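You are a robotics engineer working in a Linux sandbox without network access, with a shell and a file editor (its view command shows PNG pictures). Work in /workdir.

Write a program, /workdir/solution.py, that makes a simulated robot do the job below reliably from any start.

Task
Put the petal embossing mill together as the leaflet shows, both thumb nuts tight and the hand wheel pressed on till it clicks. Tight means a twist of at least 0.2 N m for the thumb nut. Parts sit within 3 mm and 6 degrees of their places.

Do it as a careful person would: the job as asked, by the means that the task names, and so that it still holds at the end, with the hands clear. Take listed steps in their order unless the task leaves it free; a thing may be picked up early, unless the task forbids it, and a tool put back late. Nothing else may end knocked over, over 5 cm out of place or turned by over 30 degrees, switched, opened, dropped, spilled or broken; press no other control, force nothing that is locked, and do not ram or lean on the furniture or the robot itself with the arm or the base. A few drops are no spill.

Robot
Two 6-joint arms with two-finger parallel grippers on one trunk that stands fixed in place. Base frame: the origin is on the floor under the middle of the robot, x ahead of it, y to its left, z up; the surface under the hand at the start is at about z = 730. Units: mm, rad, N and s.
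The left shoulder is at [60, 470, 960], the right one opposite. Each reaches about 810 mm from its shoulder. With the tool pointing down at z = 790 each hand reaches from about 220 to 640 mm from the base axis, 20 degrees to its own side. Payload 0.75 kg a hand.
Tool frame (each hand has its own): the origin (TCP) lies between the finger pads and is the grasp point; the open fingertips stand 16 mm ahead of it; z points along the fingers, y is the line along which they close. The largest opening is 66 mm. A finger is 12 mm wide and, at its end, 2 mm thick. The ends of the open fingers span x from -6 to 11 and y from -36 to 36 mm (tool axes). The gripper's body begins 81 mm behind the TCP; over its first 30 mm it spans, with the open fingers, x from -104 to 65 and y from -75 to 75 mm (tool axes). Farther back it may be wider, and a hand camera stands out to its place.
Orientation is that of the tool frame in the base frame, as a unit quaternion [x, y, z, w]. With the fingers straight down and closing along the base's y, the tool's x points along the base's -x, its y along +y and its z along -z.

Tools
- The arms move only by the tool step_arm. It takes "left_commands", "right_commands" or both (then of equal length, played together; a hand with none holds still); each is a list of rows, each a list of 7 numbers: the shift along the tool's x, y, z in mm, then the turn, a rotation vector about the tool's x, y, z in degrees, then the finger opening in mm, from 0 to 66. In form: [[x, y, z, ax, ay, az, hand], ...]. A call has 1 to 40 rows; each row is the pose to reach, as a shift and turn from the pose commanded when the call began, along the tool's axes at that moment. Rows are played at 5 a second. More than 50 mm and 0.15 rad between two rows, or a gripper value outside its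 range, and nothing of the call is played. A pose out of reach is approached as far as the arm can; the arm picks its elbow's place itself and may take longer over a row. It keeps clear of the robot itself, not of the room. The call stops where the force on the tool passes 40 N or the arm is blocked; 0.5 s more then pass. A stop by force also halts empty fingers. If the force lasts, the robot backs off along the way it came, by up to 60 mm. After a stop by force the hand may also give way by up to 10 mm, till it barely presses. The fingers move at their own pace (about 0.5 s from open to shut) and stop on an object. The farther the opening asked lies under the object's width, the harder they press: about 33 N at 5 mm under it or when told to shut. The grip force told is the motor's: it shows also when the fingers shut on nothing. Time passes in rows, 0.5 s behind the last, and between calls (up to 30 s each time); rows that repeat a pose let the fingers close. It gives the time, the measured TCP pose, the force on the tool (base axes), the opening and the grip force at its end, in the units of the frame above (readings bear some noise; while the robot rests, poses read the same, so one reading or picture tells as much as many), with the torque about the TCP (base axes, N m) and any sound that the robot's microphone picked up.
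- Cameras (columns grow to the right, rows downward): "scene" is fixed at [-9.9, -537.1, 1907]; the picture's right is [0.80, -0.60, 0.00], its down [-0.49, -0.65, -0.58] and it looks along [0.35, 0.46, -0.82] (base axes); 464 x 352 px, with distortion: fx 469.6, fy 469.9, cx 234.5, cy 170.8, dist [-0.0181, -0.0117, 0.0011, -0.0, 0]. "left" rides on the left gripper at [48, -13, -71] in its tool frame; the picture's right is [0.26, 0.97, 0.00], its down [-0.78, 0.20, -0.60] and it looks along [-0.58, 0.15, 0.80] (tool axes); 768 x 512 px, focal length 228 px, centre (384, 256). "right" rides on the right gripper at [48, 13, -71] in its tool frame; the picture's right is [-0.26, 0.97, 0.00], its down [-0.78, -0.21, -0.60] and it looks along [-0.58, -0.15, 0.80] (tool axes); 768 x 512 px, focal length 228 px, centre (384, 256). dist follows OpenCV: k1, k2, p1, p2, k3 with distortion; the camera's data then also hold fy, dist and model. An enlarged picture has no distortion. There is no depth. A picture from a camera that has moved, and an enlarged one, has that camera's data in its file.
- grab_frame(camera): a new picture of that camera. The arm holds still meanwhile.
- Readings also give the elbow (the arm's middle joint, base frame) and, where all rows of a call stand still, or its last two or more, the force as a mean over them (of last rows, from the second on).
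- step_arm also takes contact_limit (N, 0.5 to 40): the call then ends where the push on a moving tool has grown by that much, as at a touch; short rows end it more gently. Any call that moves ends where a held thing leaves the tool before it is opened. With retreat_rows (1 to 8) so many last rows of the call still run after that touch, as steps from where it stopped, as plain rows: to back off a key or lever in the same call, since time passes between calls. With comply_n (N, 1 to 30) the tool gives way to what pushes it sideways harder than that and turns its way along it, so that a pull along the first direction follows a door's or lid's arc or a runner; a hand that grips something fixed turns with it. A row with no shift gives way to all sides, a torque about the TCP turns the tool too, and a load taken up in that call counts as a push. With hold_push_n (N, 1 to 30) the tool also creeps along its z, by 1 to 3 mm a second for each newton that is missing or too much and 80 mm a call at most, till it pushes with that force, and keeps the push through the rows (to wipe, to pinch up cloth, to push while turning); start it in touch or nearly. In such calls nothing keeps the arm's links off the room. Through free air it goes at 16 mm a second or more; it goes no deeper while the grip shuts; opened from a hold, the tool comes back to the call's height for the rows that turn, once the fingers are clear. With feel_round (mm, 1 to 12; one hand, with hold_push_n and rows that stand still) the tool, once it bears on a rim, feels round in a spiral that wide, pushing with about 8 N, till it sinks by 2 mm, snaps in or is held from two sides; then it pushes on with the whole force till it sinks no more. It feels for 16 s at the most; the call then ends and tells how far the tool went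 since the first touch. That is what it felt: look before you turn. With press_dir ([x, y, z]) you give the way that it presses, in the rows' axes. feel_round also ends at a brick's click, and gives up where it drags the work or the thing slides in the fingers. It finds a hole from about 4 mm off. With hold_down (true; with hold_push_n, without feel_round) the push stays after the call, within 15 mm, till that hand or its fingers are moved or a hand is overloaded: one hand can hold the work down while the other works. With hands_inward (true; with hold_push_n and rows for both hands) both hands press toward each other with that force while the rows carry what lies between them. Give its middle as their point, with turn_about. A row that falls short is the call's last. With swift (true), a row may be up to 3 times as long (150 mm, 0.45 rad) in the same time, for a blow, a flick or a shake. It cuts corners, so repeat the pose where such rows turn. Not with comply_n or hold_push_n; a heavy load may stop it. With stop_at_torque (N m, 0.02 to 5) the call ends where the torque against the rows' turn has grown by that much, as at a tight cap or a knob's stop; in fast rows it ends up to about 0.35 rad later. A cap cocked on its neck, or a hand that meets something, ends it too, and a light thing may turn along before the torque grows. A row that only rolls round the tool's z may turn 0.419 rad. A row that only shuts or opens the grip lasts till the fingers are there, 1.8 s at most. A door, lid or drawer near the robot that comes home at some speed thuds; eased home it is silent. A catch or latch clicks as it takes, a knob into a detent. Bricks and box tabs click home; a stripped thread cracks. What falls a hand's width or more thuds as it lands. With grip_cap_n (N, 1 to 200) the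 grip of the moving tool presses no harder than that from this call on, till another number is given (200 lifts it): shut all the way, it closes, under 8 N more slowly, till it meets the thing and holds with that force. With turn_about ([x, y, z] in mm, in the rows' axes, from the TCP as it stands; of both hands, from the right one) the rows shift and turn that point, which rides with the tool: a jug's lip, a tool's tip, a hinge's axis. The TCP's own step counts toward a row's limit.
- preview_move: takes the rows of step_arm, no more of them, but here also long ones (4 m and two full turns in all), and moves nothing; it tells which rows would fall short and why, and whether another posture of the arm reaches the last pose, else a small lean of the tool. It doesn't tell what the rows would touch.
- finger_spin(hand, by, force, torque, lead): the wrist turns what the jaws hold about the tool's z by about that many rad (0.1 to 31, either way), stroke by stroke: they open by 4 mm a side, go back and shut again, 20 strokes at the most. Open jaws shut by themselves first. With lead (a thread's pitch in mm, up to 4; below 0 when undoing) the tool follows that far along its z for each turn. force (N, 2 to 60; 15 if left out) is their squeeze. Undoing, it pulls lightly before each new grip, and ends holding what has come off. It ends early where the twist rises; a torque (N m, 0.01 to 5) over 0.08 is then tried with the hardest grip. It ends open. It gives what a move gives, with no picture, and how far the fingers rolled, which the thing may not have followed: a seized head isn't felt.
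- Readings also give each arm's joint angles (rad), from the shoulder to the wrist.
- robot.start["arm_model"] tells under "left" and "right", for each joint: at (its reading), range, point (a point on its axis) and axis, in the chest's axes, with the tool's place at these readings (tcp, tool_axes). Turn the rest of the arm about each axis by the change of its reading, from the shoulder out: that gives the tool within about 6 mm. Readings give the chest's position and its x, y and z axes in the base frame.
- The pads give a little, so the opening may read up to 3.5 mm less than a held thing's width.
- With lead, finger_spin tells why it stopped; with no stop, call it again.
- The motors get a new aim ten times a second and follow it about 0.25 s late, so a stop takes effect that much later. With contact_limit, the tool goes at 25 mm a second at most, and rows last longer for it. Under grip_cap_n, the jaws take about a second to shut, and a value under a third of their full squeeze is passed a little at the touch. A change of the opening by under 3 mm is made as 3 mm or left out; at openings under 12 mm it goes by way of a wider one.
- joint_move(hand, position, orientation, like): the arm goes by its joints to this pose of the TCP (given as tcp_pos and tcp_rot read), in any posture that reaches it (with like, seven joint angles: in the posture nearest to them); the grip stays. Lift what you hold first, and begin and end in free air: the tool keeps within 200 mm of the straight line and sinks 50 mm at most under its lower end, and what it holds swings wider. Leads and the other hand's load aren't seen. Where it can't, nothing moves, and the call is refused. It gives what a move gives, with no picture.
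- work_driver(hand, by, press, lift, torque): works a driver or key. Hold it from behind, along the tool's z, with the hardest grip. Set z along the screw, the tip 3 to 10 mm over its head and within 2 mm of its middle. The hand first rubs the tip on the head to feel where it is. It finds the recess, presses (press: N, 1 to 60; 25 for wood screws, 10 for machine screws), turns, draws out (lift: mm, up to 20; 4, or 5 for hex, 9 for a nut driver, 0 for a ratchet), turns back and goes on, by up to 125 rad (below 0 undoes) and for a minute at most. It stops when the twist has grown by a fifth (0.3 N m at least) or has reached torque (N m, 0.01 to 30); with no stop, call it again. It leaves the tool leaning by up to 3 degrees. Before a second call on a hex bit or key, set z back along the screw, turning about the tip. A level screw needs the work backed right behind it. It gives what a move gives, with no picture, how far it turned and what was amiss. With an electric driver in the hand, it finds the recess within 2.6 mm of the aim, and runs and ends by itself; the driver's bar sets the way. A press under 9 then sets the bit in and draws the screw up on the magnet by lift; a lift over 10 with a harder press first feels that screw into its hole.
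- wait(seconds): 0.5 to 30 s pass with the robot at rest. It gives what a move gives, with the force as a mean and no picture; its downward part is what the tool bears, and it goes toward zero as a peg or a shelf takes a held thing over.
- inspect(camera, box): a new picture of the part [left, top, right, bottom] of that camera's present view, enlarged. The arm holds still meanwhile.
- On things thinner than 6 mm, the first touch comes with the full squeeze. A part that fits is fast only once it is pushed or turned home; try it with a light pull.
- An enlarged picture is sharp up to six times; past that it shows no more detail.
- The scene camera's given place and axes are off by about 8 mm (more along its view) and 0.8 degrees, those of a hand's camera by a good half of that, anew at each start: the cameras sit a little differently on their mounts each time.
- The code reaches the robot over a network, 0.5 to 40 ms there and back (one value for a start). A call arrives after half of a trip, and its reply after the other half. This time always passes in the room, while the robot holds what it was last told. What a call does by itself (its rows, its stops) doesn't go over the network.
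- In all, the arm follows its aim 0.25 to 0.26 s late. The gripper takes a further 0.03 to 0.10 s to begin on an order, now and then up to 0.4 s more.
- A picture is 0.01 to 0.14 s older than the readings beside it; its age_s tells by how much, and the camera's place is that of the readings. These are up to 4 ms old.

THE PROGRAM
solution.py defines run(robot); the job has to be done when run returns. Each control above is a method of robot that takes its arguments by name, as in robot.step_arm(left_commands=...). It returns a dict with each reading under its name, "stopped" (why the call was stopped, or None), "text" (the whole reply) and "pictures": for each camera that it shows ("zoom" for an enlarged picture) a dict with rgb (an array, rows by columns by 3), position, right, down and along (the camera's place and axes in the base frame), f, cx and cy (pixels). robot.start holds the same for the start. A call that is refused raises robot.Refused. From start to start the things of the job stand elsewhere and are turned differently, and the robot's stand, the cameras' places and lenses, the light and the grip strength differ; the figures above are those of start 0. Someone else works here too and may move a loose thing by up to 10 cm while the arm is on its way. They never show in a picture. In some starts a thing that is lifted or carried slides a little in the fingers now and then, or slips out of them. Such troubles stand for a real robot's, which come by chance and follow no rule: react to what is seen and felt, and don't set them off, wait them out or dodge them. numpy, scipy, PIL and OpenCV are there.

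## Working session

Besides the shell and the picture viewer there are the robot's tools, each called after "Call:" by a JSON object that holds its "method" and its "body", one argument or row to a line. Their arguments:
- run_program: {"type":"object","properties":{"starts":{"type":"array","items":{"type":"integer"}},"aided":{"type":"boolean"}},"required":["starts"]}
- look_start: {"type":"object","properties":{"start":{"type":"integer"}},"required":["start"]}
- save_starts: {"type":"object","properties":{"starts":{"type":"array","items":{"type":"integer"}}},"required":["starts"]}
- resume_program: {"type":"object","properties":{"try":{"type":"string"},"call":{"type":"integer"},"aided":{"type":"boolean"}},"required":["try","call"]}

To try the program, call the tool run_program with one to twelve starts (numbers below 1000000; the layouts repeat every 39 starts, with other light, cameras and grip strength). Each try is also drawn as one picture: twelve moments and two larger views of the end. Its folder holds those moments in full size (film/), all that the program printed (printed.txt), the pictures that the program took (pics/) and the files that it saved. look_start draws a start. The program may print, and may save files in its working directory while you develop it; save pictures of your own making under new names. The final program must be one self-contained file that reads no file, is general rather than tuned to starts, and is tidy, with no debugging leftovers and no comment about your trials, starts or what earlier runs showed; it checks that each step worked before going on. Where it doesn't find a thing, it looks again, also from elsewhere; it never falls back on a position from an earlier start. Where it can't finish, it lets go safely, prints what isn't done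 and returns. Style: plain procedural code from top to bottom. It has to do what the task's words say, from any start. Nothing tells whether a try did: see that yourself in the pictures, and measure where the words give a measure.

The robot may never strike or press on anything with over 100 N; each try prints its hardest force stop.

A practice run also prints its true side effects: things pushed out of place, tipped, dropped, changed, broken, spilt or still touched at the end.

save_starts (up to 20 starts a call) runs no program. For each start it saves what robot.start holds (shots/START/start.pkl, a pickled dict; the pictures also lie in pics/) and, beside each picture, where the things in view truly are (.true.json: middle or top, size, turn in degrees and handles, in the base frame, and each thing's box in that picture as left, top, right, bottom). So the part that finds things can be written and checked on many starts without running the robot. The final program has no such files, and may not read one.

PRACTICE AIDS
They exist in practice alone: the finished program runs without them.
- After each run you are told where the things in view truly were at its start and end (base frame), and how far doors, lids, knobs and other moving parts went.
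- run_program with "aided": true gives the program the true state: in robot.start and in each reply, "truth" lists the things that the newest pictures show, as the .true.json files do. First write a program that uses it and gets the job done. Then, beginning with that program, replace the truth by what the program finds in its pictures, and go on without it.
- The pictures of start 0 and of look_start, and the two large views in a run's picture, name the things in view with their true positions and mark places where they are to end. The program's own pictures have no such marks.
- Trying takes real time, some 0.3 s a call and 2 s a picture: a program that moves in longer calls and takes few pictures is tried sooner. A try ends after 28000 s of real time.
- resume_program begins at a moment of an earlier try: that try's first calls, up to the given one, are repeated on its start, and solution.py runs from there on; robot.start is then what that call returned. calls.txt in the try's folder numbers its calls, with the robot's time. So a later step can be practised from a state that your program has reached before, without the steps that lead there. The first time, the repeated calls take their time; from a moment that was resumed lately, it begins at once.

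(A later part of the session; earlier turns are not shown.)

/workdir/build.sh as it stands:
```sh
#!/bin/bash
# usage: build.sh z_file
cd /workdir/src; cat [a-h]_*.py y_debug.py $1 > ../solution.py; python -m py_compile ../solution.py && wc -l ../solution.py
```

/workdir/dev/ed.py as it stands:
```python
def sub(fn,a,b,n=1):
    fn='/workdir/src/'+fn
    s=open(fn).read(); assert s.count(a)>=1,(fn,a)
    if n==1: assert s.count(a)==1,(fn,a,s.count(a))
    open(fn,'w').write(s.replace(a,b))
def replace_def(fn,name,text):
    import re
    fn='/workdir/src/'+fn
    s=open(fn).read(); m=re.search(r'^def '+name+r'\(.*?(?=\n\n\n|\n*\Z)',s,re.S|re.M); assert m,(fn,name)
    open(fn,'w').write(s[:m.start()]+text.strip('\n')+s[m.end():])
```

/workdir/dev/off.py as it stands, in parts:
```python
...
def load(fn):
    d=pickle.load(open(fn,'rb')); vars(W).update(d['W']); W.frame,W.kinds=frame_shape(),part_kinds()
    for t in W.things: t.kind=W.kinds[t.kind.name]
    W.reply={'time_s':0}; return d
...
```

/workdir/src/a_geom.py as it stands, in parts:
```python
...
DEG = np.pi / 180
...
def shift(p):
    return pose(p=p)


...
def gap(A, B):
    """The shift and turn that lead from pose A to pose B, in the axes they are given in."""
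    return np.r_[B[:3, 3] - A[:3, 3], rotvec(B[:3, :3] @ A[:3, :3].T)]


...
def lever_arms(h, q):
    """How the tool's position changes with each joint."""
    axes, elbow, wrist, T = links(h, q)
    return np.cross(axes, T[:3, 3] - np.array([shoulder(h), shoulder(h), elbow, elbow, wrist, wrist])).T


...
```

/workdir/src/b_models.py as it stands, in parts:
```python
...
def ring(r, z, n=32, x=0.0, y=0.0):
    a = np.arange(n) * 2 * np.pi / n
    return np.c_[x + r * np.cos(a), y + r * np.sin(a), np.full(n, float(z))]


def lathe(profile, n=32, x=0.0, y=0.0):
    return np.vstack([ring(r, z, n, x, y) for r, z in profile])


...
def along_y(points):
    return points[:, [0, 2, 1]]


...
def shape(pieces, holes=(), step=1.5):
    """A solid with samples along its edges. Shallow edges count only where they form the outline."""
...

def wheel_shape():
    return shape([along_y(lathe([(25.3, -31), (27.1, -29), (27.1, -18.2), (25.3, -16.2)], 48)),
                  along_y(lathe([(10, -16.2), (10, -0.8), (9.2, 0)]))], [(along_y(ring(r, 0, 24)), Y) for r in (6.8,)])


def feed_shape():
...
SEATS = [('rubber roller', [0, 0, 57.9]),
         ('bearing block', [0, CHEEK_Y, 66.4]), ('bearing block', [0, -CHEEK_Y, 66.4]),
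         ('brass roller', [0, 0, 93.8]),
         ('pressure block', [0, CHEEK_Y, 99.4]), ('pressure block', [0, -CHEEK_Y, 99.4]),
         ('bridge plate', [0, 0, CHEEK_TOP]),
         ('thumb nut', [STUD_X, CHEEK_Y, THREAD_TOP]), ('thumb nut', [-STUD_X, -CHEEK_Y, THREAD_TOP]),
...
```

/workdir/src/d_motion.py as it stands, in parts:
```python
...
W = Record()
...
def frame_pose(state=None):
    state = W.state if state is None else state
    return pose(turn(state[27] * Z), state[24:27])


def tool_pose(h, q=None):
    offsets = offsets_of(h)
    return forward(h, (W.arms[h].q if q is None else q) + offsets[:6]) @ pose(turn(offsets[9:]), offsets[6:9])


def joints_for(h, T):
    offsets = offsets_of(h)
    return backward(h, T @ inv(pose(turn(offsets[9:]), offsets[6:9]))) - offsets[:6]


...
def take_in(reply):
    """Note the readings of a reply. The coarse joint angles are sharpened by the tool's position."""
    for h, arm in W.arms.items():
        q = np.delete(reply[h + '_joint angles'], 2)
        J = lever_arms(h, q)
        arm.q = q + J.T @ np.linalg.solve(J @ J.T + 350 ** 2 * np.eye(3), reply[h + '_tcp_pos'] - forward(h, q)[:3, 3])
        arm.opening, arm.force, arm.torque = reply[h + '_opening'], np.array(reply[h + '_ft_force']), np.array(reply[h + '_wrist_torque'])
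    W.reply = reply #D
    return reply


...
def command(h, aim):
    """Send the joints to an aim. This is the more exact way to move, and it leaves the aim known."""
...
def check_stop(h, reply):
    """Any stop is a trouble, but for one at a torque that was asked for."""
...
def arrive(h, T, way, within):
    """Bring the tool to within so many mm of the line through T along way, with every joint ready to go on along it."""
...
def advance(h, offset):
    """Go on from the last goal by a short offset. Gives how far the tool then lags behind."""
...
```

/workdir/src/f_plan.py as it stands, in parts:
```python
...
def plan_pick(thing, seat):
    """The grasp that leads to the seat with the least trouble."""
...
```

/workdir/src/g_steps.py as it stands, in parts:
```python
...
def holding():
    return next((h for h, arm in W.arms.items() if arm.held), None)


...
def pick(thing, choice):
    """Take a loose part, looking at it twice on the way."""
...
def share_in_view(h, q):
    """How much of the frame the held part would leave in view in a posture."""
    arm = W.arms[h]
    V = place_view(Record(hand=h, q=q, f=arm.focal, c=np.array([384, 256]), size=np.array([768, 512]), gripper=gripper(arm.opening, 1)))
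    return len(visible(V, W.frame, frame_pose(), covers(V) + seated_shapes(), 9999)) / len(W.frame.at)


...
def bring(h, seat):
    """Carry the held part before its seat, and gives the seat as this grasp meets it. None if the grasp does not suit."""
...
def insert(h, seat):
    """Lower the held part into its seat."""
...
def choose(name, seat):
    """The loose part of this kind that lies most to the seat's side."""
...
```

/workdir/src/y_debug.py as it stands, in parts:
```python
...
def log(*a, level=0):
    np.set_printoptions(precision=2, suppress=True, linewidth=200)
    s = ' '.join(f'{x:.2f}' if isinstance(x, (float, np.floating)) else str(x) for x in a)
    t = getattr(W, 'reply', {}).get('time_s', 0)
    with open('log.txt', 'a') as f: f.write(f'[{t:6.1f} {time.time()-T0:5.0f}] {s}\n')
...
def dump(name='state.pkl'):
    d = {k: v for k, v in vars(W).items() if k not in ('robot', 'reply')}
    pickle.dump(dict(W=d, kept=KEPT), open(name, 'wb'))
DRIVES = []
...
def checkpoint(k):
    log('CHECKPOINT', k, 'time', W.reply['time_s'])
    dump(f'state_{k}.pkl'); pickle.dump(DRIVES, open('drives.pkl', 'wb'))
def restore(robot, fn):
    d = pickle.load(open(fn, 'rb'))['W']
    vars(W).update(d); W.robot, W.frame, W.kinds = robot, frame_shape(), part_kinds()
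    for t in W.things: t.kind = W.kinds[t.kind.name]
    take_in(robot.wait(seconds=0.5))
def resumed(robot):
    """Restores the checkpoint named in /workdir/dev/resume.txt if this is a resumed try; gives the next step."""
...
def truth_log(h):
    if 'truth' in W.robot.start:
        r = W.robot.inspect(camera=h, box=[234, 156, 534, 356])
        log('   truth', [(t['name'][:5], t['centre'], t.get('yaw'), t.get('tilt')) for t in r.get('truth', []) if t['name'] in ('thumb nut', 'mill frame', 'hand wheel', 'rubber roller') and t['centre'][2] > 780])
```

```bash
cd /workdir && cat src/h_finish.py src/y_debug.py src/z_exp10.py src/z_test2.py; cat dev/cp.py dev/resume.txt dev/ed.py; ls runs | tail -8
```

```text
# ---------------------------------------------------------------- screwing a nut down

TWIST, MOST_TURNS = 0.33, 9.5


def see_nut(h, thing):
    """Where the nut sits on its stud, as this hand's camera sees it."""
    V = look_at(h, thing)
    others, upright = covers(V, thing) + mill_shapes(), shift(thing.T[:3, 3])
    fit = fit_part([V], thing.kind, upright, belief(upright, 3, 0.5), others, (14, 9, 6, 4, 2.5, 1.5, 1.2))
    if fit.score < 0.5:
        fit = best_match(V, thing.kind, [upright], 12, others)
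    show(V, thing.kind.model, fit.T, others, f'nut {fit.score:.2f}') #D
    if fit.score < 0.45:
        raise Trouble('the thumb nut is not to be seen on its stud')
    thing.T = fit.T
    return fit.T[:3, 3]


def stroke(h, centre, angle):
    """Grip the nut and turn it, bearing down a little. Gives how far it went and whether it resisted."""
    arm = W.arms[h]
    set_fingers(h, 0)
    log('  closed', arm.opening, arm.force, arm.torque) #D
    if abs(arm.opening - arm.width + 1.5) > 3:
        raise Trouble('the fingers missed the thumb nut')
    start = tool_pose(h)
    poses = arc(start, centre, angle)
    poses[:, 2, 3] -= np.minimum(0.5 * np.arange(len(poses)), 1.5)
    reply = drive(h, joints_for(h, poses[1:]), stop_at_torque=TWIST)
    done = rotvec(inv(poses[len(poses) // 2]) @ tool_pose(h)) @ start[2, :3] + angle * (len(poses) // 2) / (len(poses) - 1)
    twist = np.dot(reply[h + '_wrist_torque'], tool_pose(h)[:3, 2]) / tool_pose(h)[2, 2]
    log('  stroke', done / DEG, 'miss', gap(tool_pose(h), poses[-1])[:3], gap(tool_pose(h), poses[-1])[3:] / DEG, 'F', reply[h + '_ft_force'], 'M', reply[h + '_wrist_torque'], 'twist', twist, arm.opening, reply['stopped']) #D
    return done, bool(reply['stopped'])


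def tighten(thing, seat):
    """Screw a nut down stroke by stroke, until it sits on the bridge and resists twice running."""
    h, hold, angle = plan_strokes(thing.kind, seat)
    arm, turned, resisted = W.arms[h], 0.0, 0
    arm.width, arm.fingers = thing.kind.widths[0], thing.kind.widths[0] + 13
    travel(h, joints_for(h, shift(thing.T[:3, 3]) @ hold @ shift(-BACK_OFF * Z)))
    glide(h, shift(see_nut(h, thing)) @ hold @ shift(-12 * Z), 8)
    try:
        while resisted < 2 and -turned < 2 * np.pi * MOST_TURNS:
            centre = see_nut(h, thing)
            miss = gap(tool_pose(h), shift(centre) @ hold)
            log(' nut at', carry(inv(frame_pose()), [centre])[0], 'turned', turned / DEG, 'miss', miss[:3], miss[3:] / DEG); truth_log(h) #D
            if np.linalg.norm(miss[:3]) > 2:
                arrive(h, shift(centre) @ hold, hold[:3, 2], 1.2)
            done, stopped = stroke(h, centre, angle)
            turned += done
            resisted = resisted + 1 if stopped and (resisted == 0 or -done < 35 * DEG) else int(stopped)
            set_fingers(h, arm.width + 13)
            if resisted < 2:
                drive(h, joints_for(h, arc(shift(centre) @ hold, centre, done)[::-1]))
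    finally:
        let_go(h, 13)
    lowered = shift((BRIDGE_TOP - THREAD_TOP) * Z) @ seat
    if resisted < 2 or not check_seat(h, thing, lowered):
        raise Trouble('the thumb nut does not come tight')
    return lowered


import pickle, time, os
LOG, SHOWN, KEPT, T0, VERBOSE = [], [], [], time.time(), 0
def log(*a, level=0):
    np.set_printoptions(precision=2, suppress=True, linewidth=200)
    s = ' '.join(f'{x:.2f}' if isinstance(x, (float, np.floating)) else str(x) for x in a)
    t = getattr(W, 'reply', {}).get('time_s', 0)
    with open('log.txt', 'a') as f: f.write(f'[{t:6.1f} {time.time()-T0:5.0f}] {s}\n')
def keep(V):
    V.n = len(KEPT); KEPT.append(dict(n=V.n, hand=V.hand, q=V.q, f=V.f, c=V.c, opening=W.arms[V.hand].opening, state=W.state.copy(), tint=V.tint, t=W.reply.get('time_s')))
def show(V, model, T, others, text):
    im = (255 * (V.rgb[:, :, ::-1] / 255.) ** 0.75).astype(np.uint8).copy()
    for m, U, col in [(model, T, (0, 255, 255))] if not isinstance(model, list) else [(m, U, c) for (m, U), c in zip(model, [(0, 255, 255), (255, 0, 255), (0, 255, 0)])]:
        oth = [o for o in others if o[0] is not m or np.abs(o[1] - U).max() > 10]
        for p in project(V, carry(U, m.at[visible(V, m, U, oth, 700)]))[0]:
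            cv2.circle(im, tuple(np.round(p * 16).astype(int)), 14, col, -1, cv2.LINE_AA, 4)
    cv2.putText(im, f'{len(SHOWN)} v{getattr(V,"n",-1)} {text}', (5, 28), 0, 0.9, (0, 0, 0), 5); cv2.putText(im, f'{len(SHOWN)} v{getattr(V,"n",-1)} {text}', (5, 28), 0, 0.9, (0, 255, 255), 2)
    cv2.imwrite(f'show_{len(SHOWN):03d}.jpg', im, [1, 80]); SHOWN.append(text); log(f'  show {len(SHOWN)-1} v{getattr(V,"n",-1)}', text)
def dump(name='state.pkl'):
    d = {k: v for k, v in vars(W).items() if k not in ('robot', 'reply')}
    pickle.dump(dict(W=d, kept=KEPT), open(name, 'wb'))
DRIVES = []
def note_drive(h, learn):
    a = W.arms[h]
    DRIVES.append(dict(h=h, learn=learn, way=a.way.copy(), aim=a.aim, goal=a.goal, q=a.q.copy(), mass=a.held.kind.mass if a.held else 0, force=a.force, t=W.reply['time_s']))
def checkpoint(k):
    log('CHECKPOINT', k, 'time', W.reply['time_s'])
    dump(f'state_{k}.pkl'); pickle.dump(DRIVES, open('drives.pkl', 'wb'))
def restore(robot, fn):
    d = pickle.load(open(fn, 'rb'))['W']
    vars(W).update(d); W.robot, W.frame, W.kinds = robot, frame_shape(), part_kinds()
    for t in W.things: t.kind = W.kinds[t.kind.name]
    take_in(robot.wait(seconds=0.5))
def resumed(robot):
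    """Restores the checkpoint named in /workdir/dev/resume.txt if this is a resumed try; gives the next step."""
    if robot.start['time_s'] < 1: return None
    import glob, re
    for run in open('/workdir/dev/resume.txt').read().split():
        for m in re.finditer(r'CHECKPOINT (\d+) time ([\d.]+)', open(f'/workdir/runs/{run}/log.txt').read()):
            if abs(float(m[2]) - robot.start['time_s']) < 0.06:
                restore(robot, f'/workdir/runs/{run}/state_{m[1]}.pkl'); log('resumed', run, m[1])
                return int(m[1])
    raise RuntimeError(f'no checkpoint at {robot.start["time_s"]}')
def truth_log(h):
    if 'truth' in W.robot.start:
        r = W.robot.inspect(camera=h, box=[234, 156, 534, 356])
        log('   truth', [(t['name'][:5], t['centre'], t.get('yaw'), t.get('tilt')) for t in r.get('truth', []) if t['name'] in ('thumb nut', 'mill frame', 'hand wheel', 'rubber roller') and t['centre'][2] > 780])


def brief():
    return ' | '.join(l for l in W.reply['text'].split('\n') if not l.startswith(('left_', 'right_', 'chest', 'time', 'left j', 'right j')))


def run(robot):
    try:
        first = resumed(robot)
        W.spread += np.diag(np.r_[np.zeros(24), 2, 2, 0, DEG] ** 2)
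        name, place = SEATS[9]
        seat = shift(place)
        thing = choose(name, seat)
        h = pick(thing, plan_pick(thing, seat))
        arm = W.arms[h]
        as_held = bring(h, seat)
        log('share', share_in_view(h, arm.q))
        way = frame_pose()[:3, 1]
        arrive(h, shift(-24 * way) @ aim(h, as_held, False), way, 1.2)
        T = aim(h, as_held, False)
        arrive(h, shift(-19 * way) @ T, way, 0.55)
        truth_log(h)
        take_in(robot.wait(seconds=0.5)); checkpoint(60)
        for i in range(22):
            lag = advance(h, 2 * way)
            log('lag', lag, 'left', gap(tool_pose(h), T)[:3], arm.torque, arm.opening, brief(), [k for k in W.reply if not k.startswith(('left', 'right', 'chest'))])
            if i % 2: truth_log(h)
            if lag > 12 or 'click' in W.reply['text']:
                break
        miss = gap(tool_pose(h), aim(h, as_held, False))
        log('left', miss[:3], miss[3:] / DEG); truth_log(h)
        take_in(robot.wait(seconds=0.5)); checkpoint(61)
    except Trouble as t:
        log('TROUBLE', t)
    finally:
        dump(); pickle.dump(DRIVES, open('drives.pkl', 'wb'))


def run(robot):
    try:
        first = resumed(robot)
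        if first is None:
            begin(robot)
            survey()
            take_in(robot.wait(seconds=0.5)); checkpoint(0)
        for k, (name, place) in list(enumerate(SEATS))[first or 0:LAST]:
            log('=====', k, name)
            if not mount(name, shift(place)):
                print('not done:', name); break
            take_in(robot.wait(seconds=0.5)); checkpoint(k + 1)
    except Trouble as t:
        log('TROUBLE', t)
    finally:
        dump(); pickle.dump(DRIVES, open('drives.pkl', 'wb'))
LAST = 9
import sys,re
for run in sys.argv[1:]:
    calls=[l.split() for l in open(f'/workdir/runs/{run}/calls.txt') if l[0].isdigit()]
    for m in re.finditer(r'CHECKPOINT (\d+) time ([\d.]+)', open(f'/workdir/runs/{run}/log.txt').read()):
        print(run,'checkpoint',m[1],'call',[c[0] for c in calls if c[3]=='wait' and abs(float(c[1])-float(m[2]))<0.06])
    r=open('/workdir/dev/resume.txt').read().split()
    open('/workdir/dev/resume.txt','w').write(' '.join([run]+[x for x in r if x!=run]))
018_start7 016_start7 015_start7 014_start7 013_start7 013_start12 013_start0def sub(fn,a,b,n=1):
    fn='/workdir/src/'+fn
    s=open(fn).read(); assert s.count(a)>=1,(fn,a)
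    if n==1: assert s.count(a)==1,(fn,a,s.count(a))
    open(fn,'w').write(s.replace(a,b))
def replace_def(fn,name,text):
    import re
    fn='/workdir/src/'+fn
    s=open(fn).read(); m=re.search(r'^def '+name+r'\(.*?(?=\n\n\n|\n*\Z)',s,re.S|re.M); assert m,(fn,name)
    open(fn,'w').write(s[:m.start()]+text.strip('\n')+s[m.end():])
013_start12
013_start7
014_start7
015_start7
016_start7
017_start7
018_start7
019_start7
```

```bash
cd /workdir && grep "lag \|truth\|pick plan\|bring\|share" runs/019_start7/log.txt | cut -c1-330 | head -40; cat runs/019_start7/printed.txt | head; ls runs/019_start7 | head -40
```

```text
[1068.4  1268] pick plan right 0.38 width 54.40 tool z [-0.06  0.28 -0.96] x [-0.02 -0.96 -0.28] q [ 0.22  0.64  1.61  0.36  0.93 -1.54]
[1080.6  1287] bring 0.14 tool z [ 0.24  0.23 -0.94] x [ 0.08 -0.97 -0.22] q [ 0.79  0.7   1.42 -0.01  0.67 -0.81]
[1083.7  1292] share 0.06
[1090.4  1307]    truth [('rubbe', [463.0, 20.0, 797.0], 0.0, 90), ('thumb', [482.0, 91.0, 870.0], -161.0, 0), ('thumb', [444.0, -33.0, 870.0], 24.0, 0), ('hand ', [462.0, -81.0, 796.0], -1.0, 90), ('mill ', [449.0, 29.0, 806.0], -90.0, 0)]
[1092.2  1310] lag 0.24 left [ 0.33 17.23  0.22] [ 0.19 -0.09 -0.01] 54.10  ['stopped', 'text', 'time_s', 'truth', 'pictures']
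[1092.9  1311] lag 0.30 left [ 0.41 15.3   0.23] [ 0.34 -0.25  0.02] 54.10  ['stopped', 'text', 'time_s', 'truth', 'pictures']
[1092.9  1312]    truth [('rubbe', [463.0, 20.0, 797.0], 0.0, 90), ('thumb', [482.0, 91.0, 870.0], -161.0, 0), ('thumb', [444.0, -33.0, 870.0], 24.0, 0), ('hand ', [462.0, -77.0, 795.0], -1.0, 90), ('mill ', [449.0, 29.0, 806.0], -90.0, 0)]
[1093.6  1314] lag 1.97 left [-0.27 14.97  0.11] [ 0.28 -0.26  0.01] 54.10  ['stopped', 'text', 'time_s', 'truth', 'pictures']
[1094.3  1316] lag 3.88 left [-0.7  14.89  0.11] [ 0.4  -0.2   0.05] 54.10  ['stopped', 'text', 'time_s', 'truth', 'pictures']
[1094.3  1317]    truth [('rubbe', [463.0, 20.0, 797.0], 0.0, 90), ('thumb', [482.0, 91.0, 870.0], -161.0, 0), ('thumb', [444.0, -33.0, 870.0], 24.0, 0), ('hand ', [463.0, -77.0, 795.0], -2.0, 90), ('mill ', [449.0, 29.0, 806.0], -90.0, 0)]
[1095.1  1319] lag 5.35 left [-0.89 14.36  0.8 ] [ 0.39 -0.2   0.14] 54.10  ['stopped', 'text', 'time_s', 'truth', 'pictures']
[1095.8  1320] lag 6.27 left [-1.86 13.3   2.14] [ 0.32 -0.2   0.06] 53.90  ['stopped', 'text', 'time_s', 'truth', 'pictures']
[1095.8  1321]    truth [('rubbe', [463.0, 20.0, 797.0], 0.0, 90), ('thumb', [482.0, 91.0, 870.0], -161.0, 0), ('thumb', [444.0, -33.0, 870.0], 24.0, 0), ('hand ', [464.0, -76.0, 794.0], 23.0, 96), ('mill ', [449.0, 29.0, 806.0], -90.0, 0)]
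[1096.5  1323] lag 7.70 left [-2.21 12.73  2.78] [ 0.25 -0.3   0.15] 54.10  ['stopped', 'text', 'time_s', 'truth', 'pictures']
[1097.2  1325] lag 8.68 left [-2.16 11.71  3.47] [ 0.36 -0.28  0.13] 53.90  ['stopped', 'text', 'time_s', 'truth', 'pictures']
[1097.2  1326]    truth [('rubbe', [463.0, 20.0, 797.0], 0.0, 90), ('thumb', [482.0, 91.0, 870.0], -161.0, 0), ('thumb', [444.0, -33.0, 870.0], 24.0, 0), ('hand ', [464.0, -75.0, 793.0], 39.0, 101), ('mill ', [449.0, 29.0, 806.0], -90.0, 0)]
[1098.0  1328] lag 9.95 left [-2.53 10.98  4.57] [ 0.37 -0.26  0.12] 53.90  ['stopped', 'text', 'time_s', 'truth', 'pictures']
[1098.7  1329] lag 10.82 left [-2.84  9.85  5.55] [ 0.38 -0.24  0.08] 53.90  ['stopped', 'text', 'time_s', 'truth', 'pictures']
[1098.7  1331]    truth [('rubbe', [463.0, 20.0, 797.0], 0.0, 90), ('thumb', [482.0, 91.0, 870.0], -161.0, 0), ('thumb', [444.0, -33.0, 870.0], 24.0, 0), ('hand ', [465.0, -74.0, 792.0], 57.0, 107), ('mill ', [449.0, 29.0, 806.0], -90.0, 0)]
[1099.4  1332] lag 11.59 left [-3.23  8.63  6.01] [ 0.41 -0.25  0.09] 53.90  ['stopped', 'text', 'time_s', 'truth', 'pictures']
[1100.2  1334] lag 11.57 left [-2.99  6.61  5.4 ] [ 0.35 -0.27  0.07] 53.90  ['stopped', 'text', 'time_s', 'truth', 'pictures']
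[1100.2  1335]    truth [('rubbe', [463.0, 20.0, 797.0], 0.0, 90), ('thumb', [482.0, 91.0, 870.0], -161.0, 0), ('thumb', [444.0, -33.0, 870.0], 24.0, 0), ('hand ', [465.0, -71.0, 792.0], 61.0, 110), ('mill ', [449.0, 29.0, 806.0], -90.0, 0)]
[1100.9  1337] lag 13.09 left [-3.14  6.13  5.57] [ 0.34 -0.24  0.12] 53.90  ['stopped', 'text', 'time_s', 'truth', 'pictures']
[1100.9  1342]    truth [('rubbe', [463.0, 20.0, 797.0], 0.0, 90), ('thumb', [482.0, 91.0, 870.0], -161.0, 0), ('thumb', [444.0, -33.0, 870.0], 24.0, 0), ('hand ', [465.0, -70.0, 792.0], 62.0, 110), ('mill ', [449.0, 29.0, 806.0], -90.0, 0)]
calls.txt
drives.pkl
film
film.png
log.txt
pics
printed.txt
show_000.jpg
show_001.jpg
show_002.jpg
show_003.jpg
show_004.jpg
show_005.jpg
show_006.jpg
show_007.jpg
show_008.jpg
show_009.jpg
show_010.jpg
show_011.jpg
solution.py
state.pkl
state_60.pkl
state_61.pkl
```

```bash
cd /workdir && python - <<'E'
import sys; sys.path.insert(0,'dev')
from ed import *
replace_def('b_models.py','wheel_shape','''
def wheel_shape():
    return shape([along_y(lathe([(24.6, -31.3), (27.6, -28.8), (27.6, -17.9), (25.6, -15.9)], 48)),
                  along_y(lathe([(11, -15.9), (11, -0.8), (10.2, 0)]))], [(along_y(ring(6.8, 0, 24)), Y)])
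''')
E
cat > src/z_exp10.py <<'E'


def brief():
    return ' | '.join(l for l in W.reply['text'].split('\n') if not l.startswith(('left_', 'right_', 'chest', 'time', 'left j', 'right j')))


def bear(h, T, way, stage):
    arm = W.arms[h]
    q = joints_for(h, shift(way * ((tool_pose(h) - T)[:3, 3] @ way + stage)) @ T)
    aim = arm.aim + q - arm.q
    arm.goal = q
    check_stop(h, command(h, aim))


def run(robot):
    try:
        first = resumed(robot)
        name, place = SEATS[9]
        seat = shift(place)
        if first == 9:
            W.spread += np.diag(np.r_[np.zeros(24), 2, 2, 0, DEG] ** 2)
            thing = choose(name, seat)
            h = pick(thing, plan_pick(thing, seat))
            arm = W.arms[h]
            as_held = bring(h, seat)
            log('share', share_in_view(h, arm.q))
            way = frame_pose()[:3, 1]
            arrive(h, shift(-24 * way) @ aim(h, as_held, False), way, 1.2)
            W.as_held = as_held
            take_in(robot.wait(seconds=0.5)); checkpoint(60)
        h = holding(); arm = W.arms[h]; as_held = W.as_held; way = frame_pose()[:3, 1]
        T = aim(h, as_held, False)
        arrive(h, shift(-19 * way) @ T, way, 0.45)
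        truth_log(h)
        aim0, q0 = arm.aim, arm.q
        for i in range(30):
            bear(h, T, way, 2.5)
            strain_ = lever_arms(h, arm.q) @ (arm.aim - aim0 - arm.q + q0)
            log('left', gap(tool_pose(h), T)[:3], gap(tool_pose(h), T)[3:] / DEG, 'strain', strain_, 'F', arm.force, arm.torque, arm.opening, brief())
            if i % 3 == 0: truth_log(h)
            if strain_ @ way > 45 or 'click' in W.reply['text']:
                break
        miss = gap(tool_pose(h), aim(h, as_held, False))
        log('left', miss[:3], miss[3:] / DEG); truth_log(h)
        take_in(robot.wait(seconds=0.5)); checkpoint(61)
    except Trouble as t:
        log('TROUBLE', t)
    finally:
        dump(); pickle.dump(DRIVES, open('drives.pkl', 'wb'))
E
./build.sh z_exp10.py
```

```text
1859 ../solution.py
```

Call:
{"method": "resume_program", "body": {
  "try": "018_start7",
  "call": 699,
  "aided": true
}}

```text
start 7: the program ran to its end; ended at 1099 s after 41 calls; force stops 1, the hardest at 40 N; side effects: mill wheel is still touched; picture: runs/020_start7/film.png
truly, at the start (base frame, mm): rubber roller middle [340.0, 310.0, 763.0], turned 124.0 degrees; brass vein roller middle [340.0, -260.0, 763.0], turned -173.0 degrees; bearing block middle [441.0, 380.0, 755.0], turned -82.0 degrees; pressure block middle [392.0, 235.0, 747.0], turned -61.0 degrees; bearing block middle [444.0, -100.0, 755.0], turned 45.0 degrees; pressure block middle [564.0, -294.0, 747.0], turned -130.0 degrees; bridge plate middle [520.0, 300.0, 753.0], turned -90.0 degrees; feed table middle [336.0, 34.0, 761.0], turned -9.0 degrees; thumb nut middle [280.0, 379.0, 746.0], turned 40.0 degrees; thumb nut middle [578.0, -197.0, 746.0], turned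 38.0 degrees; hand wheel middle [500.0, -306.0, 773.0], turned 90.0 degrees; mill frame middle [446.0, 30.0, 806.0], turned -90.0 degrees; purple craft board middle [430.0, 30.0, 751.0], turned -90.0 degrees; embossing mill leaflet middle [742.0, -21.0, 863.0], turned -86.0 degrees
truly, at the end (base frame, mm): rubber roller middle [463.0, 20.0, 797.0], turned 0.0 degrees; brass vein roller middle [464.0, 30.0, 833.0], turned 0.0 degrees; bearing block middle [463.0, 92.0, 822.0], turned -90.0 degrees; pressure block middle [463.0, 92.0, 846.0], turned -90.0 degrees; bearing block middle [463.0, -32.0, 822.0], turned -90.0 degrees; pressure block middle [463.0, -32.0, 846.0], turned -90.0 degrees; bridge plate middle [463.0, 28.0, 859.0], turned -90.0 degrees; feed table middle [337.0, 34.0, 761.0], turned -9.0 degrees; thumb nut middle [482.0, 91.0, 870.0], turned -161.0 degrees; thumb nut middle [444.0, -33.0, 870.0], turned 24.0 degrees; hand wheel middle [463.0, -63.0, 796.0], turned 2.0 degrees; mill frame middle [449.0, 29.0, 806.0], turned -90.0 degrees; purple craft board middle [431.0, 30.0, 751.0], turned -90.0 degrees; embossing mill leaflet middle [742.0, -21.0, 863.0], turned -86.0 degrees
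```

```bash
cd /workdir && python dev/cp.py 020_start7; grep -v show runs/020_start7/log.txt | cut -c1-330 | tail -50
```

```text
020_start7 checkpoint 60 call ['717']
[1068.4     4] resumed 018_start7 9
[1068.4     6] direct hand wheel ('right', np.float64(0.37869976396339405)) seat [ inf 0.15]
[1068.4     6] pick plan right 0.38 width 54.40 tool z [-0.06  0.28 -0.96] x [-0.02 -0.96 -0.28] q [ 0.22  0.64  1.61  0.36  0.93 -1.54]
[1072.4    10]    settle [545] [np.float64(0.88)]
[1072.4    10]  seen again [ 1.42 -2.18 -3.73] [ 0.38 -0.15  0.01]
[1074.1    13]    settle [657] [np.float64(0.87)]
[1074.1    13]  seen again [ 0.09  0.07 -0.31] [-0.09  0.16 -0.04]
[1075.8    15]    arrive [ 0.44  0.29 -0.33] [ 0.16 -0.11  0.29]
[1076.5    16]    advance [-0.37  1.73 -5.73] miss [ 0.79 -0.01  0.  ] [ 0.21 -0.18  0.33] force [ 4.1 -0.8  5.6]
[1077.3    16]    advance [-0.37  1.73 -5.73] miss [0.97 0.87 0.55] [ 0.21 -0.28  0.35] force [ 2.3 -0.6  4.2]
[1078.9    20]  gripped 54.10 of 54.40 33.00
[1080.6    24]  grip 0.75 [-0.3  -0.08  0.07] [ 0.11 -0.69  0.42] opening 54.10
[1080.6    24] bring 0.14 tool z [ 0.25  0.24 -0.94] x [ 0.05 -0.97 -0.24] q [ 0.79  0.7   1.43 -0.01  0.65 -0.78]
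[1083.6    28] share 0.06
[1083.6    30]   frame right 0.83 [ 1.39 -0.54  0.26] [-0.09 -0.15  0.18] 0.80
[1083.6    30]  frame seen True
[1083.6    30]  grip 0.80 [ 0.02  0.03 -0.02] [ 0.01 -0.07  0.03] opening 54.10
[1085.5    33]    arrive [-0.61 -0.35  0.95] [-0.3   0.22  0.05]
[1086.5    34] CHECKPOINT 60 time 1086.50
[1086.5    36]   frame right 0.84 [ 0.07 -0.32  0.62] [-0.16 -0.14 -0.05] 0.98
[1086.5    36]  frame seen True
[1086.5    36]  grip 0.79 [ 0.02  0.02 -0.05] [ 0.   -0.02  0.02] opening 54.10
[1088.3    39]    arrive [ 0.16 -0.08 -0.29] [-0.13 -0.01  0.08]
[1088.3    40]    truth [('rubbe', [463.0, 20.0, 797.0], 0.0, 90), ('thumb', [482.0, 91.0, 870.0], -161.0, 0), ('thumb', [444.0, -33.0, 870.0], 24.0, 0), ('hand ', [462.0, -81.0, 797.0], 0.0, 90), ('mill ', [449.0, 29.0, 806.0], -90.0, 0)]
[1089.1    41] left [ 0.44 16.69  0.68] [-0.14  0.05 -0.02] strain [0.28 0.28 0.67] F [-12.9 -12.2   1.2] [ 0.28 -0.19 -0.01] 54.10 
[1089.1    42]    truth [('rubbe', [463.0, 20.0, 797.0], 0.0, 90), ('thumb', [482.0, 91.0, 870.0], -161.0, 0), ('thumb', [444.0, -33.0, 870.0], 24.0, 0), ('hand ', [462.0, -79.0, 796.0], -1.0, 90), ('mill ', [449.0, 29.0, 806.0], -90.0, 0)]
[1089.8    43] left [ 0.06 14.42  0.36] [ 0.41  0.27 -0.02] strain [0.24 0.44 1.02] F [-13.2 -13.7   2. ] [ 0.31 -0.26 -0.04] 54.10 
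[1090.5    45] left [-0.44 13.67  0.09] [ 0.19 -0.34  0.16] strain [-0.36  2.23  1.15] F [-13.6 -16.6   2.5] [ 0.22 -0.33  0.06] 54.10 
[1091.3    46] left [-0.77 13.85 -0.02] [ 0.16 -0.33  0.21] strain [-1.26  4.91  1.13] F [ -9.3 -13.6   4.5] [-0.12  0.22 -0.01] 54.10 
[1091.3    47]    truth [('rubbe', [463.0, 20.0, 797.0], 0.0, 90), ('thumb', [482.0, 91.0, 870.0], -161.0, 0), ('thumb', [444.0, -33.0, 870.0], 24.0, 0), ('hand ', [463.0, -76.0, 796.0], -1.0, 90), ('mill ', [449.0, 29.0, 806.0], -90.0, 0)]
[1092.0    49] left [-1.1  13.39 -0.05] [ 0.23 -0.18  0.06] strain [-2.5   6.97  1.09] F [-10.3 -16.7   6.2] [-0.27  0.28  0.1 ] 54.10 
[1092.7    51] left [ 0.54  6.79 -0.42] [-0.54  0.41 -0.17] strain [-2.11  2.87  0.69] F [-5.7 -9.   2.8] [-0.24  0.27 -0.07] 54.10 
[1093.5    53] left [ 0.54  2.97 -0.18] [-0.19  0.41  0.02] strain [-1.6   1.54  0.48] F [-11.3 -12.5   2. ] [ 0.27 -0.23 -0.03] 54.10 
[1093.5    54]    truth [('rubbe', [462.0, 20.0, 797.0], 0.0, 90), ('thumb', [482.0, 91.0, 870.0], -161.0, 0), ('thumb', [444.0, -33.0, 870.0], 24.0, 0), ('hand ', [462.0, -65.0, 797.0], 0.0, 90), ('mill ', [449.0, 29.0, 806.0], -90.0, 0)]
[1094.2    56] left [ 0.13  1.19 -0.44] [ 0.35 -0.08 -0.18] strain [-1.53  2.26  0.05] F [-13.2 -16.9   3.5] [ 0.29 -0.27  0.02] 54.10 
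[1095.0    57] left [-0.36  0.75 -0.19] [ 0.24 -0.15  0.01] strain [-1.9   4.33 -0.14] F [-14.9 -19.    4.7] [ 0.19 -0.15  0.04] 54.10 
[1095.7    59] left [-0.61  0.74  0.15] [ 0.16 -0.23 -0.13] strain [-2.5   6.83  0.02] F [-12.9 -17.9   7.1] [-0.41  0.26  0.08] 54.10 
[1095.7    60]    truth [('rubbe', [462.0, 20.0, 797.0], 0.0, 90), ('thumb', [482.0, 91.0, 870.0], -161.0, 0), ('thumb', [444.0, -33.0, 870.0], 24.0, 0), ('hand ', [462.0, -63.0, 796.0], 0.0, 90), ('mill ', [449.0, 29.0, 806.0], -90.0, 0)]
[1096.4    62] left [-0.88  0.64  0.12] [ 0.29 -0.06  0.21] strain [-3.39  9.24  0.13] F [-14.9 -22.8   9.6] [-0.24  0.37  0.1 ] 54.10 
[1097.1    64] left [-1.08  0.55  0.11] [ 0.27 -0.03  0.03] strain [-4.46 11.65  0.24] F [-18.8 -26.5  10.3] [-0.17  0.07  0.16] 54.10 
[1098.2    66] stopped stopped (right hand): the force on the tool passed its limit at 40 N (the readings are from after the stop); the commanded pose is now the measured one [2.3 0.8 5.2] [ 0.19 -0.07  0.  ] [ 0.79  0.7   1.42 -0.02  0.66 -0.79]
[1099.0    68] TROUBLE the right arm was stopped: stopped (right hand): the force on the tool passed its limit at 40 N (the readings are from after the stop); the commanded pose is now the measured one
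```

View /workdir/runs/020_start7/film.png

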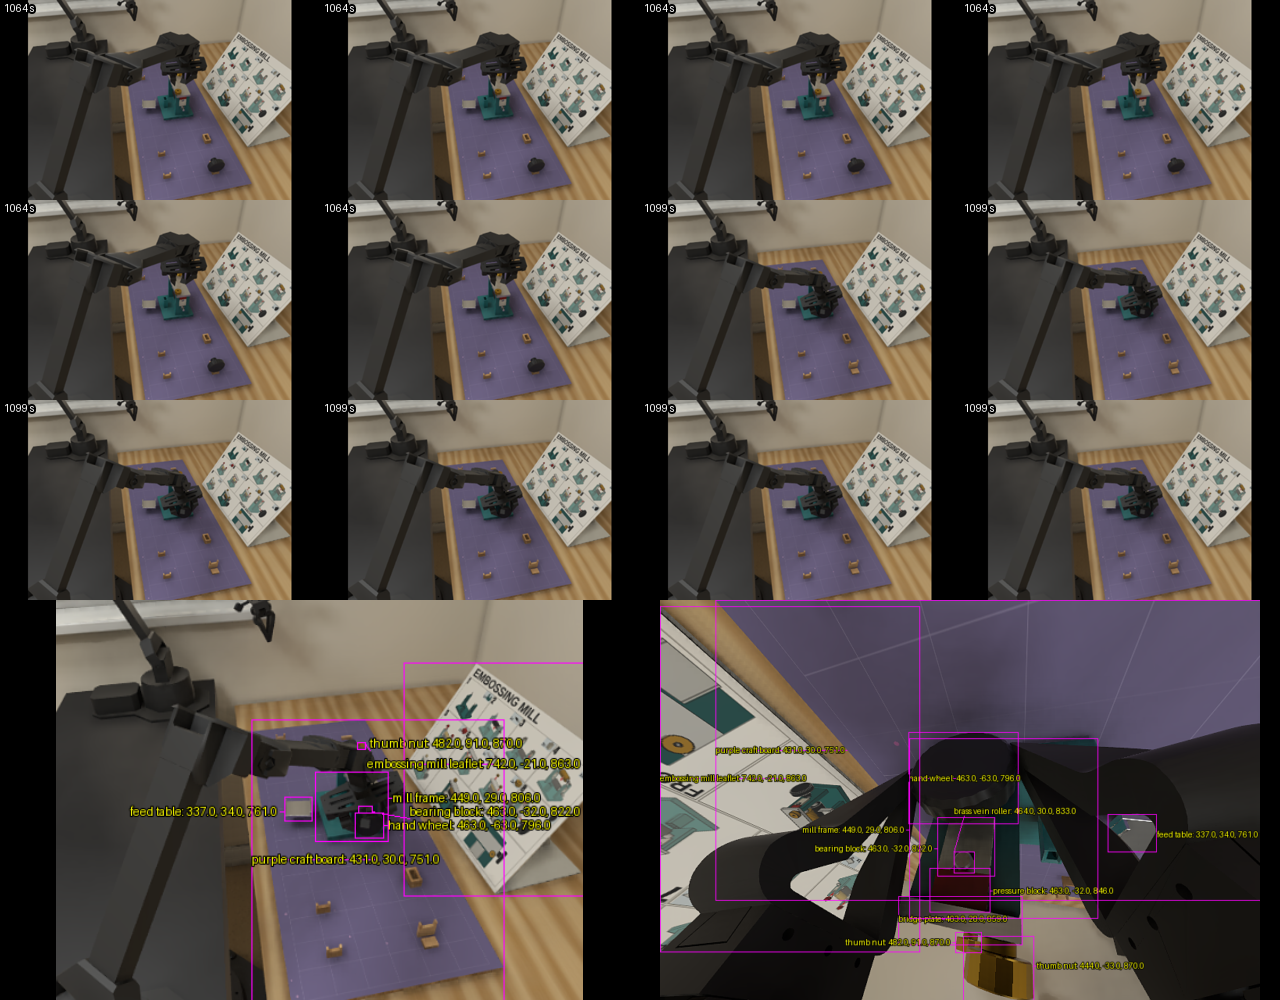

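```bash
cd /workdir && tail -12 runs/020_start7/calls.txt | cut -c1-250; ls runs/020_start7/film; cat shots/7/pics/*scene.true.json | python -c "
import json,sys
d=json.load(sys.stdin)
for t in (d if isinstance(d,list) else d.get('things',d)): print(t)" | cut -c1-400
```

```text
729 1092.0 s joint_move
730 1092.7 s joint_move
731 1093.5 s joint_move
732 1093.5 s inspect
733 1094.2 s joint_move
734 1095.0 s joint_move
735 1095.7 s joint_move
736 1095.7 s inspect
737 1096.4 s joint_move
738 1097.1 s joint_move
739 1098.2 s joint_move
740 1099.0 s joint_move
00_1064s.png
01_1064s.png
02_1064s.png
03_1064s.png
04_1064s.png
05_1064s.png
06_1099s.png
07_1099s.png
08_1099s.png
09_1099s.png
10_1099s.png
11_1099s.png
{'name': 'rubber roller', 'centre': [340.0, 310.0, 763.0], 'size': [33.0, 33.0, 165.0], 'yaw': 124.0, 'tilt': 90, 'foot_top_z': [746.0, 779.0], 'box': [193, 112, 207, 144]}
{'name': 'brass vein roller', 'centre': [340.0, -260.0, 763.0], 'size': [33.0, 33.0, 146.0], 'yaw': -173.0, 'tilt': 90, 'foot_top_z': [746.0, 779.0], 'box': [227, 254, 253, 321]}
{'name': 'bearing block', 'centre': [441.0, 380.0, 755.0], 'size': [19.0, 28.0, 33.0], 'yaw': -82.0, 'tilt': 0, 'foot_top_z': [739.0, 772.0], 'box': [224, 109, 234, 120]}
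{'name': 'pressure block', 'centre': [392.0, 235.0, 747.0], 'size': [19.0, 28.0, 16.0], 'yaw': -61.0, 'tilt': 0, 'foot_top_z': [739.0, 755.0], 'box': [215, 138, 227, 149]}
{'name': 'bearing block', 'centre': [444.0, -100.0, 755.0], 'size': [19.0, 28.0, 33.0], 'yaw': 45.0, 'tilt': 0, 'foot_top_z': [739.0, 772.0], 'box': [262, 210, 278, 230]}
{'name': 'pressure block', 'centre': [564.0, -294.0, 747.0], 'size': [19.0, 28.0, 16.0], 'yaw': -130.0, 'tilt': 0, 'foot_top_z': [739.0, 755.0], 'box': [347, 276, 365, 293]}
{'name': 'bridge plate', 'centre': [520.0, 300.0, 753.0], 'size': [152.0, 56.0, 8.0], 'yaw': -90.0, 'tilt': 0, 'foot_top_z': [749.0, 757.0], 'box': [245, 111, 275, 141]}
{'name': 'feed table', 'centre': [336.0, 34.0, 761.0], 'size': [58.0, 50.0, 44.0], 'yaw': -9.0, 'tilt': 0, 'foot_top_z': [739.0, 783.0], 'box': [200, 173, 225, 194]}
{'name': 'thumb nut', 'centre': [280.0, 379.0, 746.0], 'size': [27.0, 27.0, 15.0], 'yaw': 40.0, 'tilt': 0, 'foot_top_z': [739.0, 754.0], 'box': [173, 118, 182, 125]}
{'name': 'thumb nut', 'centre': [578.0, -197.0, 746.0], 'size': [27.0, 27.0, 15.0], 'yaw': 38.0, 'tilt': 0, 'foot_top_z': [739.0, 754.0], 'box': [336, 240, 349, 251]}
{'name': 'hand wheel', 'centre': [500.0, -306.0, 773.0], 'size': [55.0, 55.0, 32.0], 'yaw': 90.0, 'tilt': 92, 'foot_top_z': [745.0, 801.0], 'box': [315, 277, 347, 303]}
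{'name': 'mill frame', 'centre': [446.0, 30.0, 806.0], 'size': [152.0, 128.0, 135.0], 'yaw': -90.0, 'tilt': 0, 'foot_top_z': [739.0, 874.0], 'box': [226, 129, 290, 212]}
{'name': 'purple craft board', 'centre': [430.0, 30.0, 751.0], 'size': [820.0, 340.0, 43.0], 'yaw': -90.0, 'tilt': 0, 'foot_top_z': [730.0, 773.0], 'box': [171, 105, 394, 355]}
{'name': 'embossing mill leaflet', 'centre': [742.0, -21.0, 863.0], 'size': [420.0, 193.0, 265.0], 'yaw': -86.0, 'tilt': 0, 'foot_top_z': [730.0, 995.0], 'box': [306, 55, 474, 260]}
```

```bash
cd /workdir && python - <<'E'
import sys; sys.path.insert(0,'dev')
from ed import *
sub('d_motion.py',"    W.reply = reply #D\n","    W.reply = reply; hear(reply) #D\n")
open('src/y_debug.py','a').write('''def hear(reply):
    odd = [l for l in reply.get('text', '').split('\\n') if any(w in l.lower() for w in ('sound', 'click', 'thud', 'crack', 'heard', 'microph'))]
    if odd: log('SOUND', odd, [k for k in reply if not k.startswith(('left_', 'right_', 'chest'))])
''')
E
cat > src/z_exp11.py <<'E'


def run(robot):
    import glob
    log(robot.start['text'])
    restore(robot, '/workdir/runs/020_start7/state.pkl')
    log(W.reply['text'])
    h = 'right'; arm = W.arms[h]; way = frame_pose()[:3, 1]
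    truth_log(h)
    try:
        for i in range(5):
            lag = advance(h, -2.5 * way)
            truth_log(h)
    except Trouble as t:
        log('TROUBLE', t)
E
./build.sh z_exp11.py
```

```text
1828 ../solution.py
```

Call:
{"method": "resume_program", "body": {
  "try": "020_start7",
  "call": 739,
  "aided": true
}}

```text
start 7: the program ran to its end; ended at 1105 s after 12 calls; force stops 1, the hardest at 40 N; side effects: mill wheel is still touched; picture: runs/021_start7/film.png
truly, at the start (base frame, mm): rubber roller middle [340.0, 310.0, 763.0], turned 124.0 degrees; brass vein roller middle [340.0, -260.0, 763.0], turned -173.0 degrees; bearing block middle [441.0, 380.0, 755.0], turned -82.0 degrees; pressure block middle [392.0, 235.0, 747.0], turned -61.0 degrees; bearing block middle [444.0, -100.0, 755.0], turned 45.0 degrees; pressure block middle [564.0, -294.0, 747.0], turned -130.0 degrees; bridge plate middle [520.0, 300.0, 753.0], turned -90.0 degrees; feed table middle [336.0, 34.0, 761.0], turned -9.0 degrees; thumb nut middle [280.0, 379.0, 746.0], turned 40.0 degrees; thumb nut middle [578.0, -197.0, 746.0], turned 38.0 degrees; hand wheel middle [500.0, -306.0, 773.0], turned 90.0 degrees; mill frame middle [446.0, 30.0, 806.0], turned -90.0 degrees; purple craft board middle [430.0, 30.0, 751.0], turned -90.0 degrees; embossing mill leaflet middle [742.0, -21.0, 863.0], turned -86.0 degrees
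truly, at the end (base frame, mm): rubber roller middle [463.0, 19.0, 798.0], turned -2.0 degrees; brass vein roller middle [463.0, 30.0, 833.0], turned -1.0 degrees; bearing block middle [463.0, 92.0, 822.0], turned -90.0 degrees; pressure block middle [463.0, 92.0, 846.0], turned -90.0 degrees; bearing block middle [462.0, -33.0, 823.0], turned -90.0 degrees; pressure block middle [463.0, -33.0, 847.0], turned -90.0 degrees; bridge plate middle [463.0, 28.0, 859.0], turned -90.0 degrees; feed table middle [337.0, 34.0, 761.0], turned -9.0 degrees; thumb nut middle [482.0, 91.0, 870.0], turned -161.0 degrees; thumb nut middle [444.0, -33.0, 870.0], turned 24.0 degrees; hand wheel middle [462.0, -73.0, 799.0], turned 2.0 degrees; mill frame middle [449.0, 29.0, 806.0], turned -90.0 degrees; purple craft board middle [431.0, 30.0, 751.0], turned -90.0 degrees; embossing mill leaflet middle [742.0, -21.0, 863.0], turned -86.0 degrees
```

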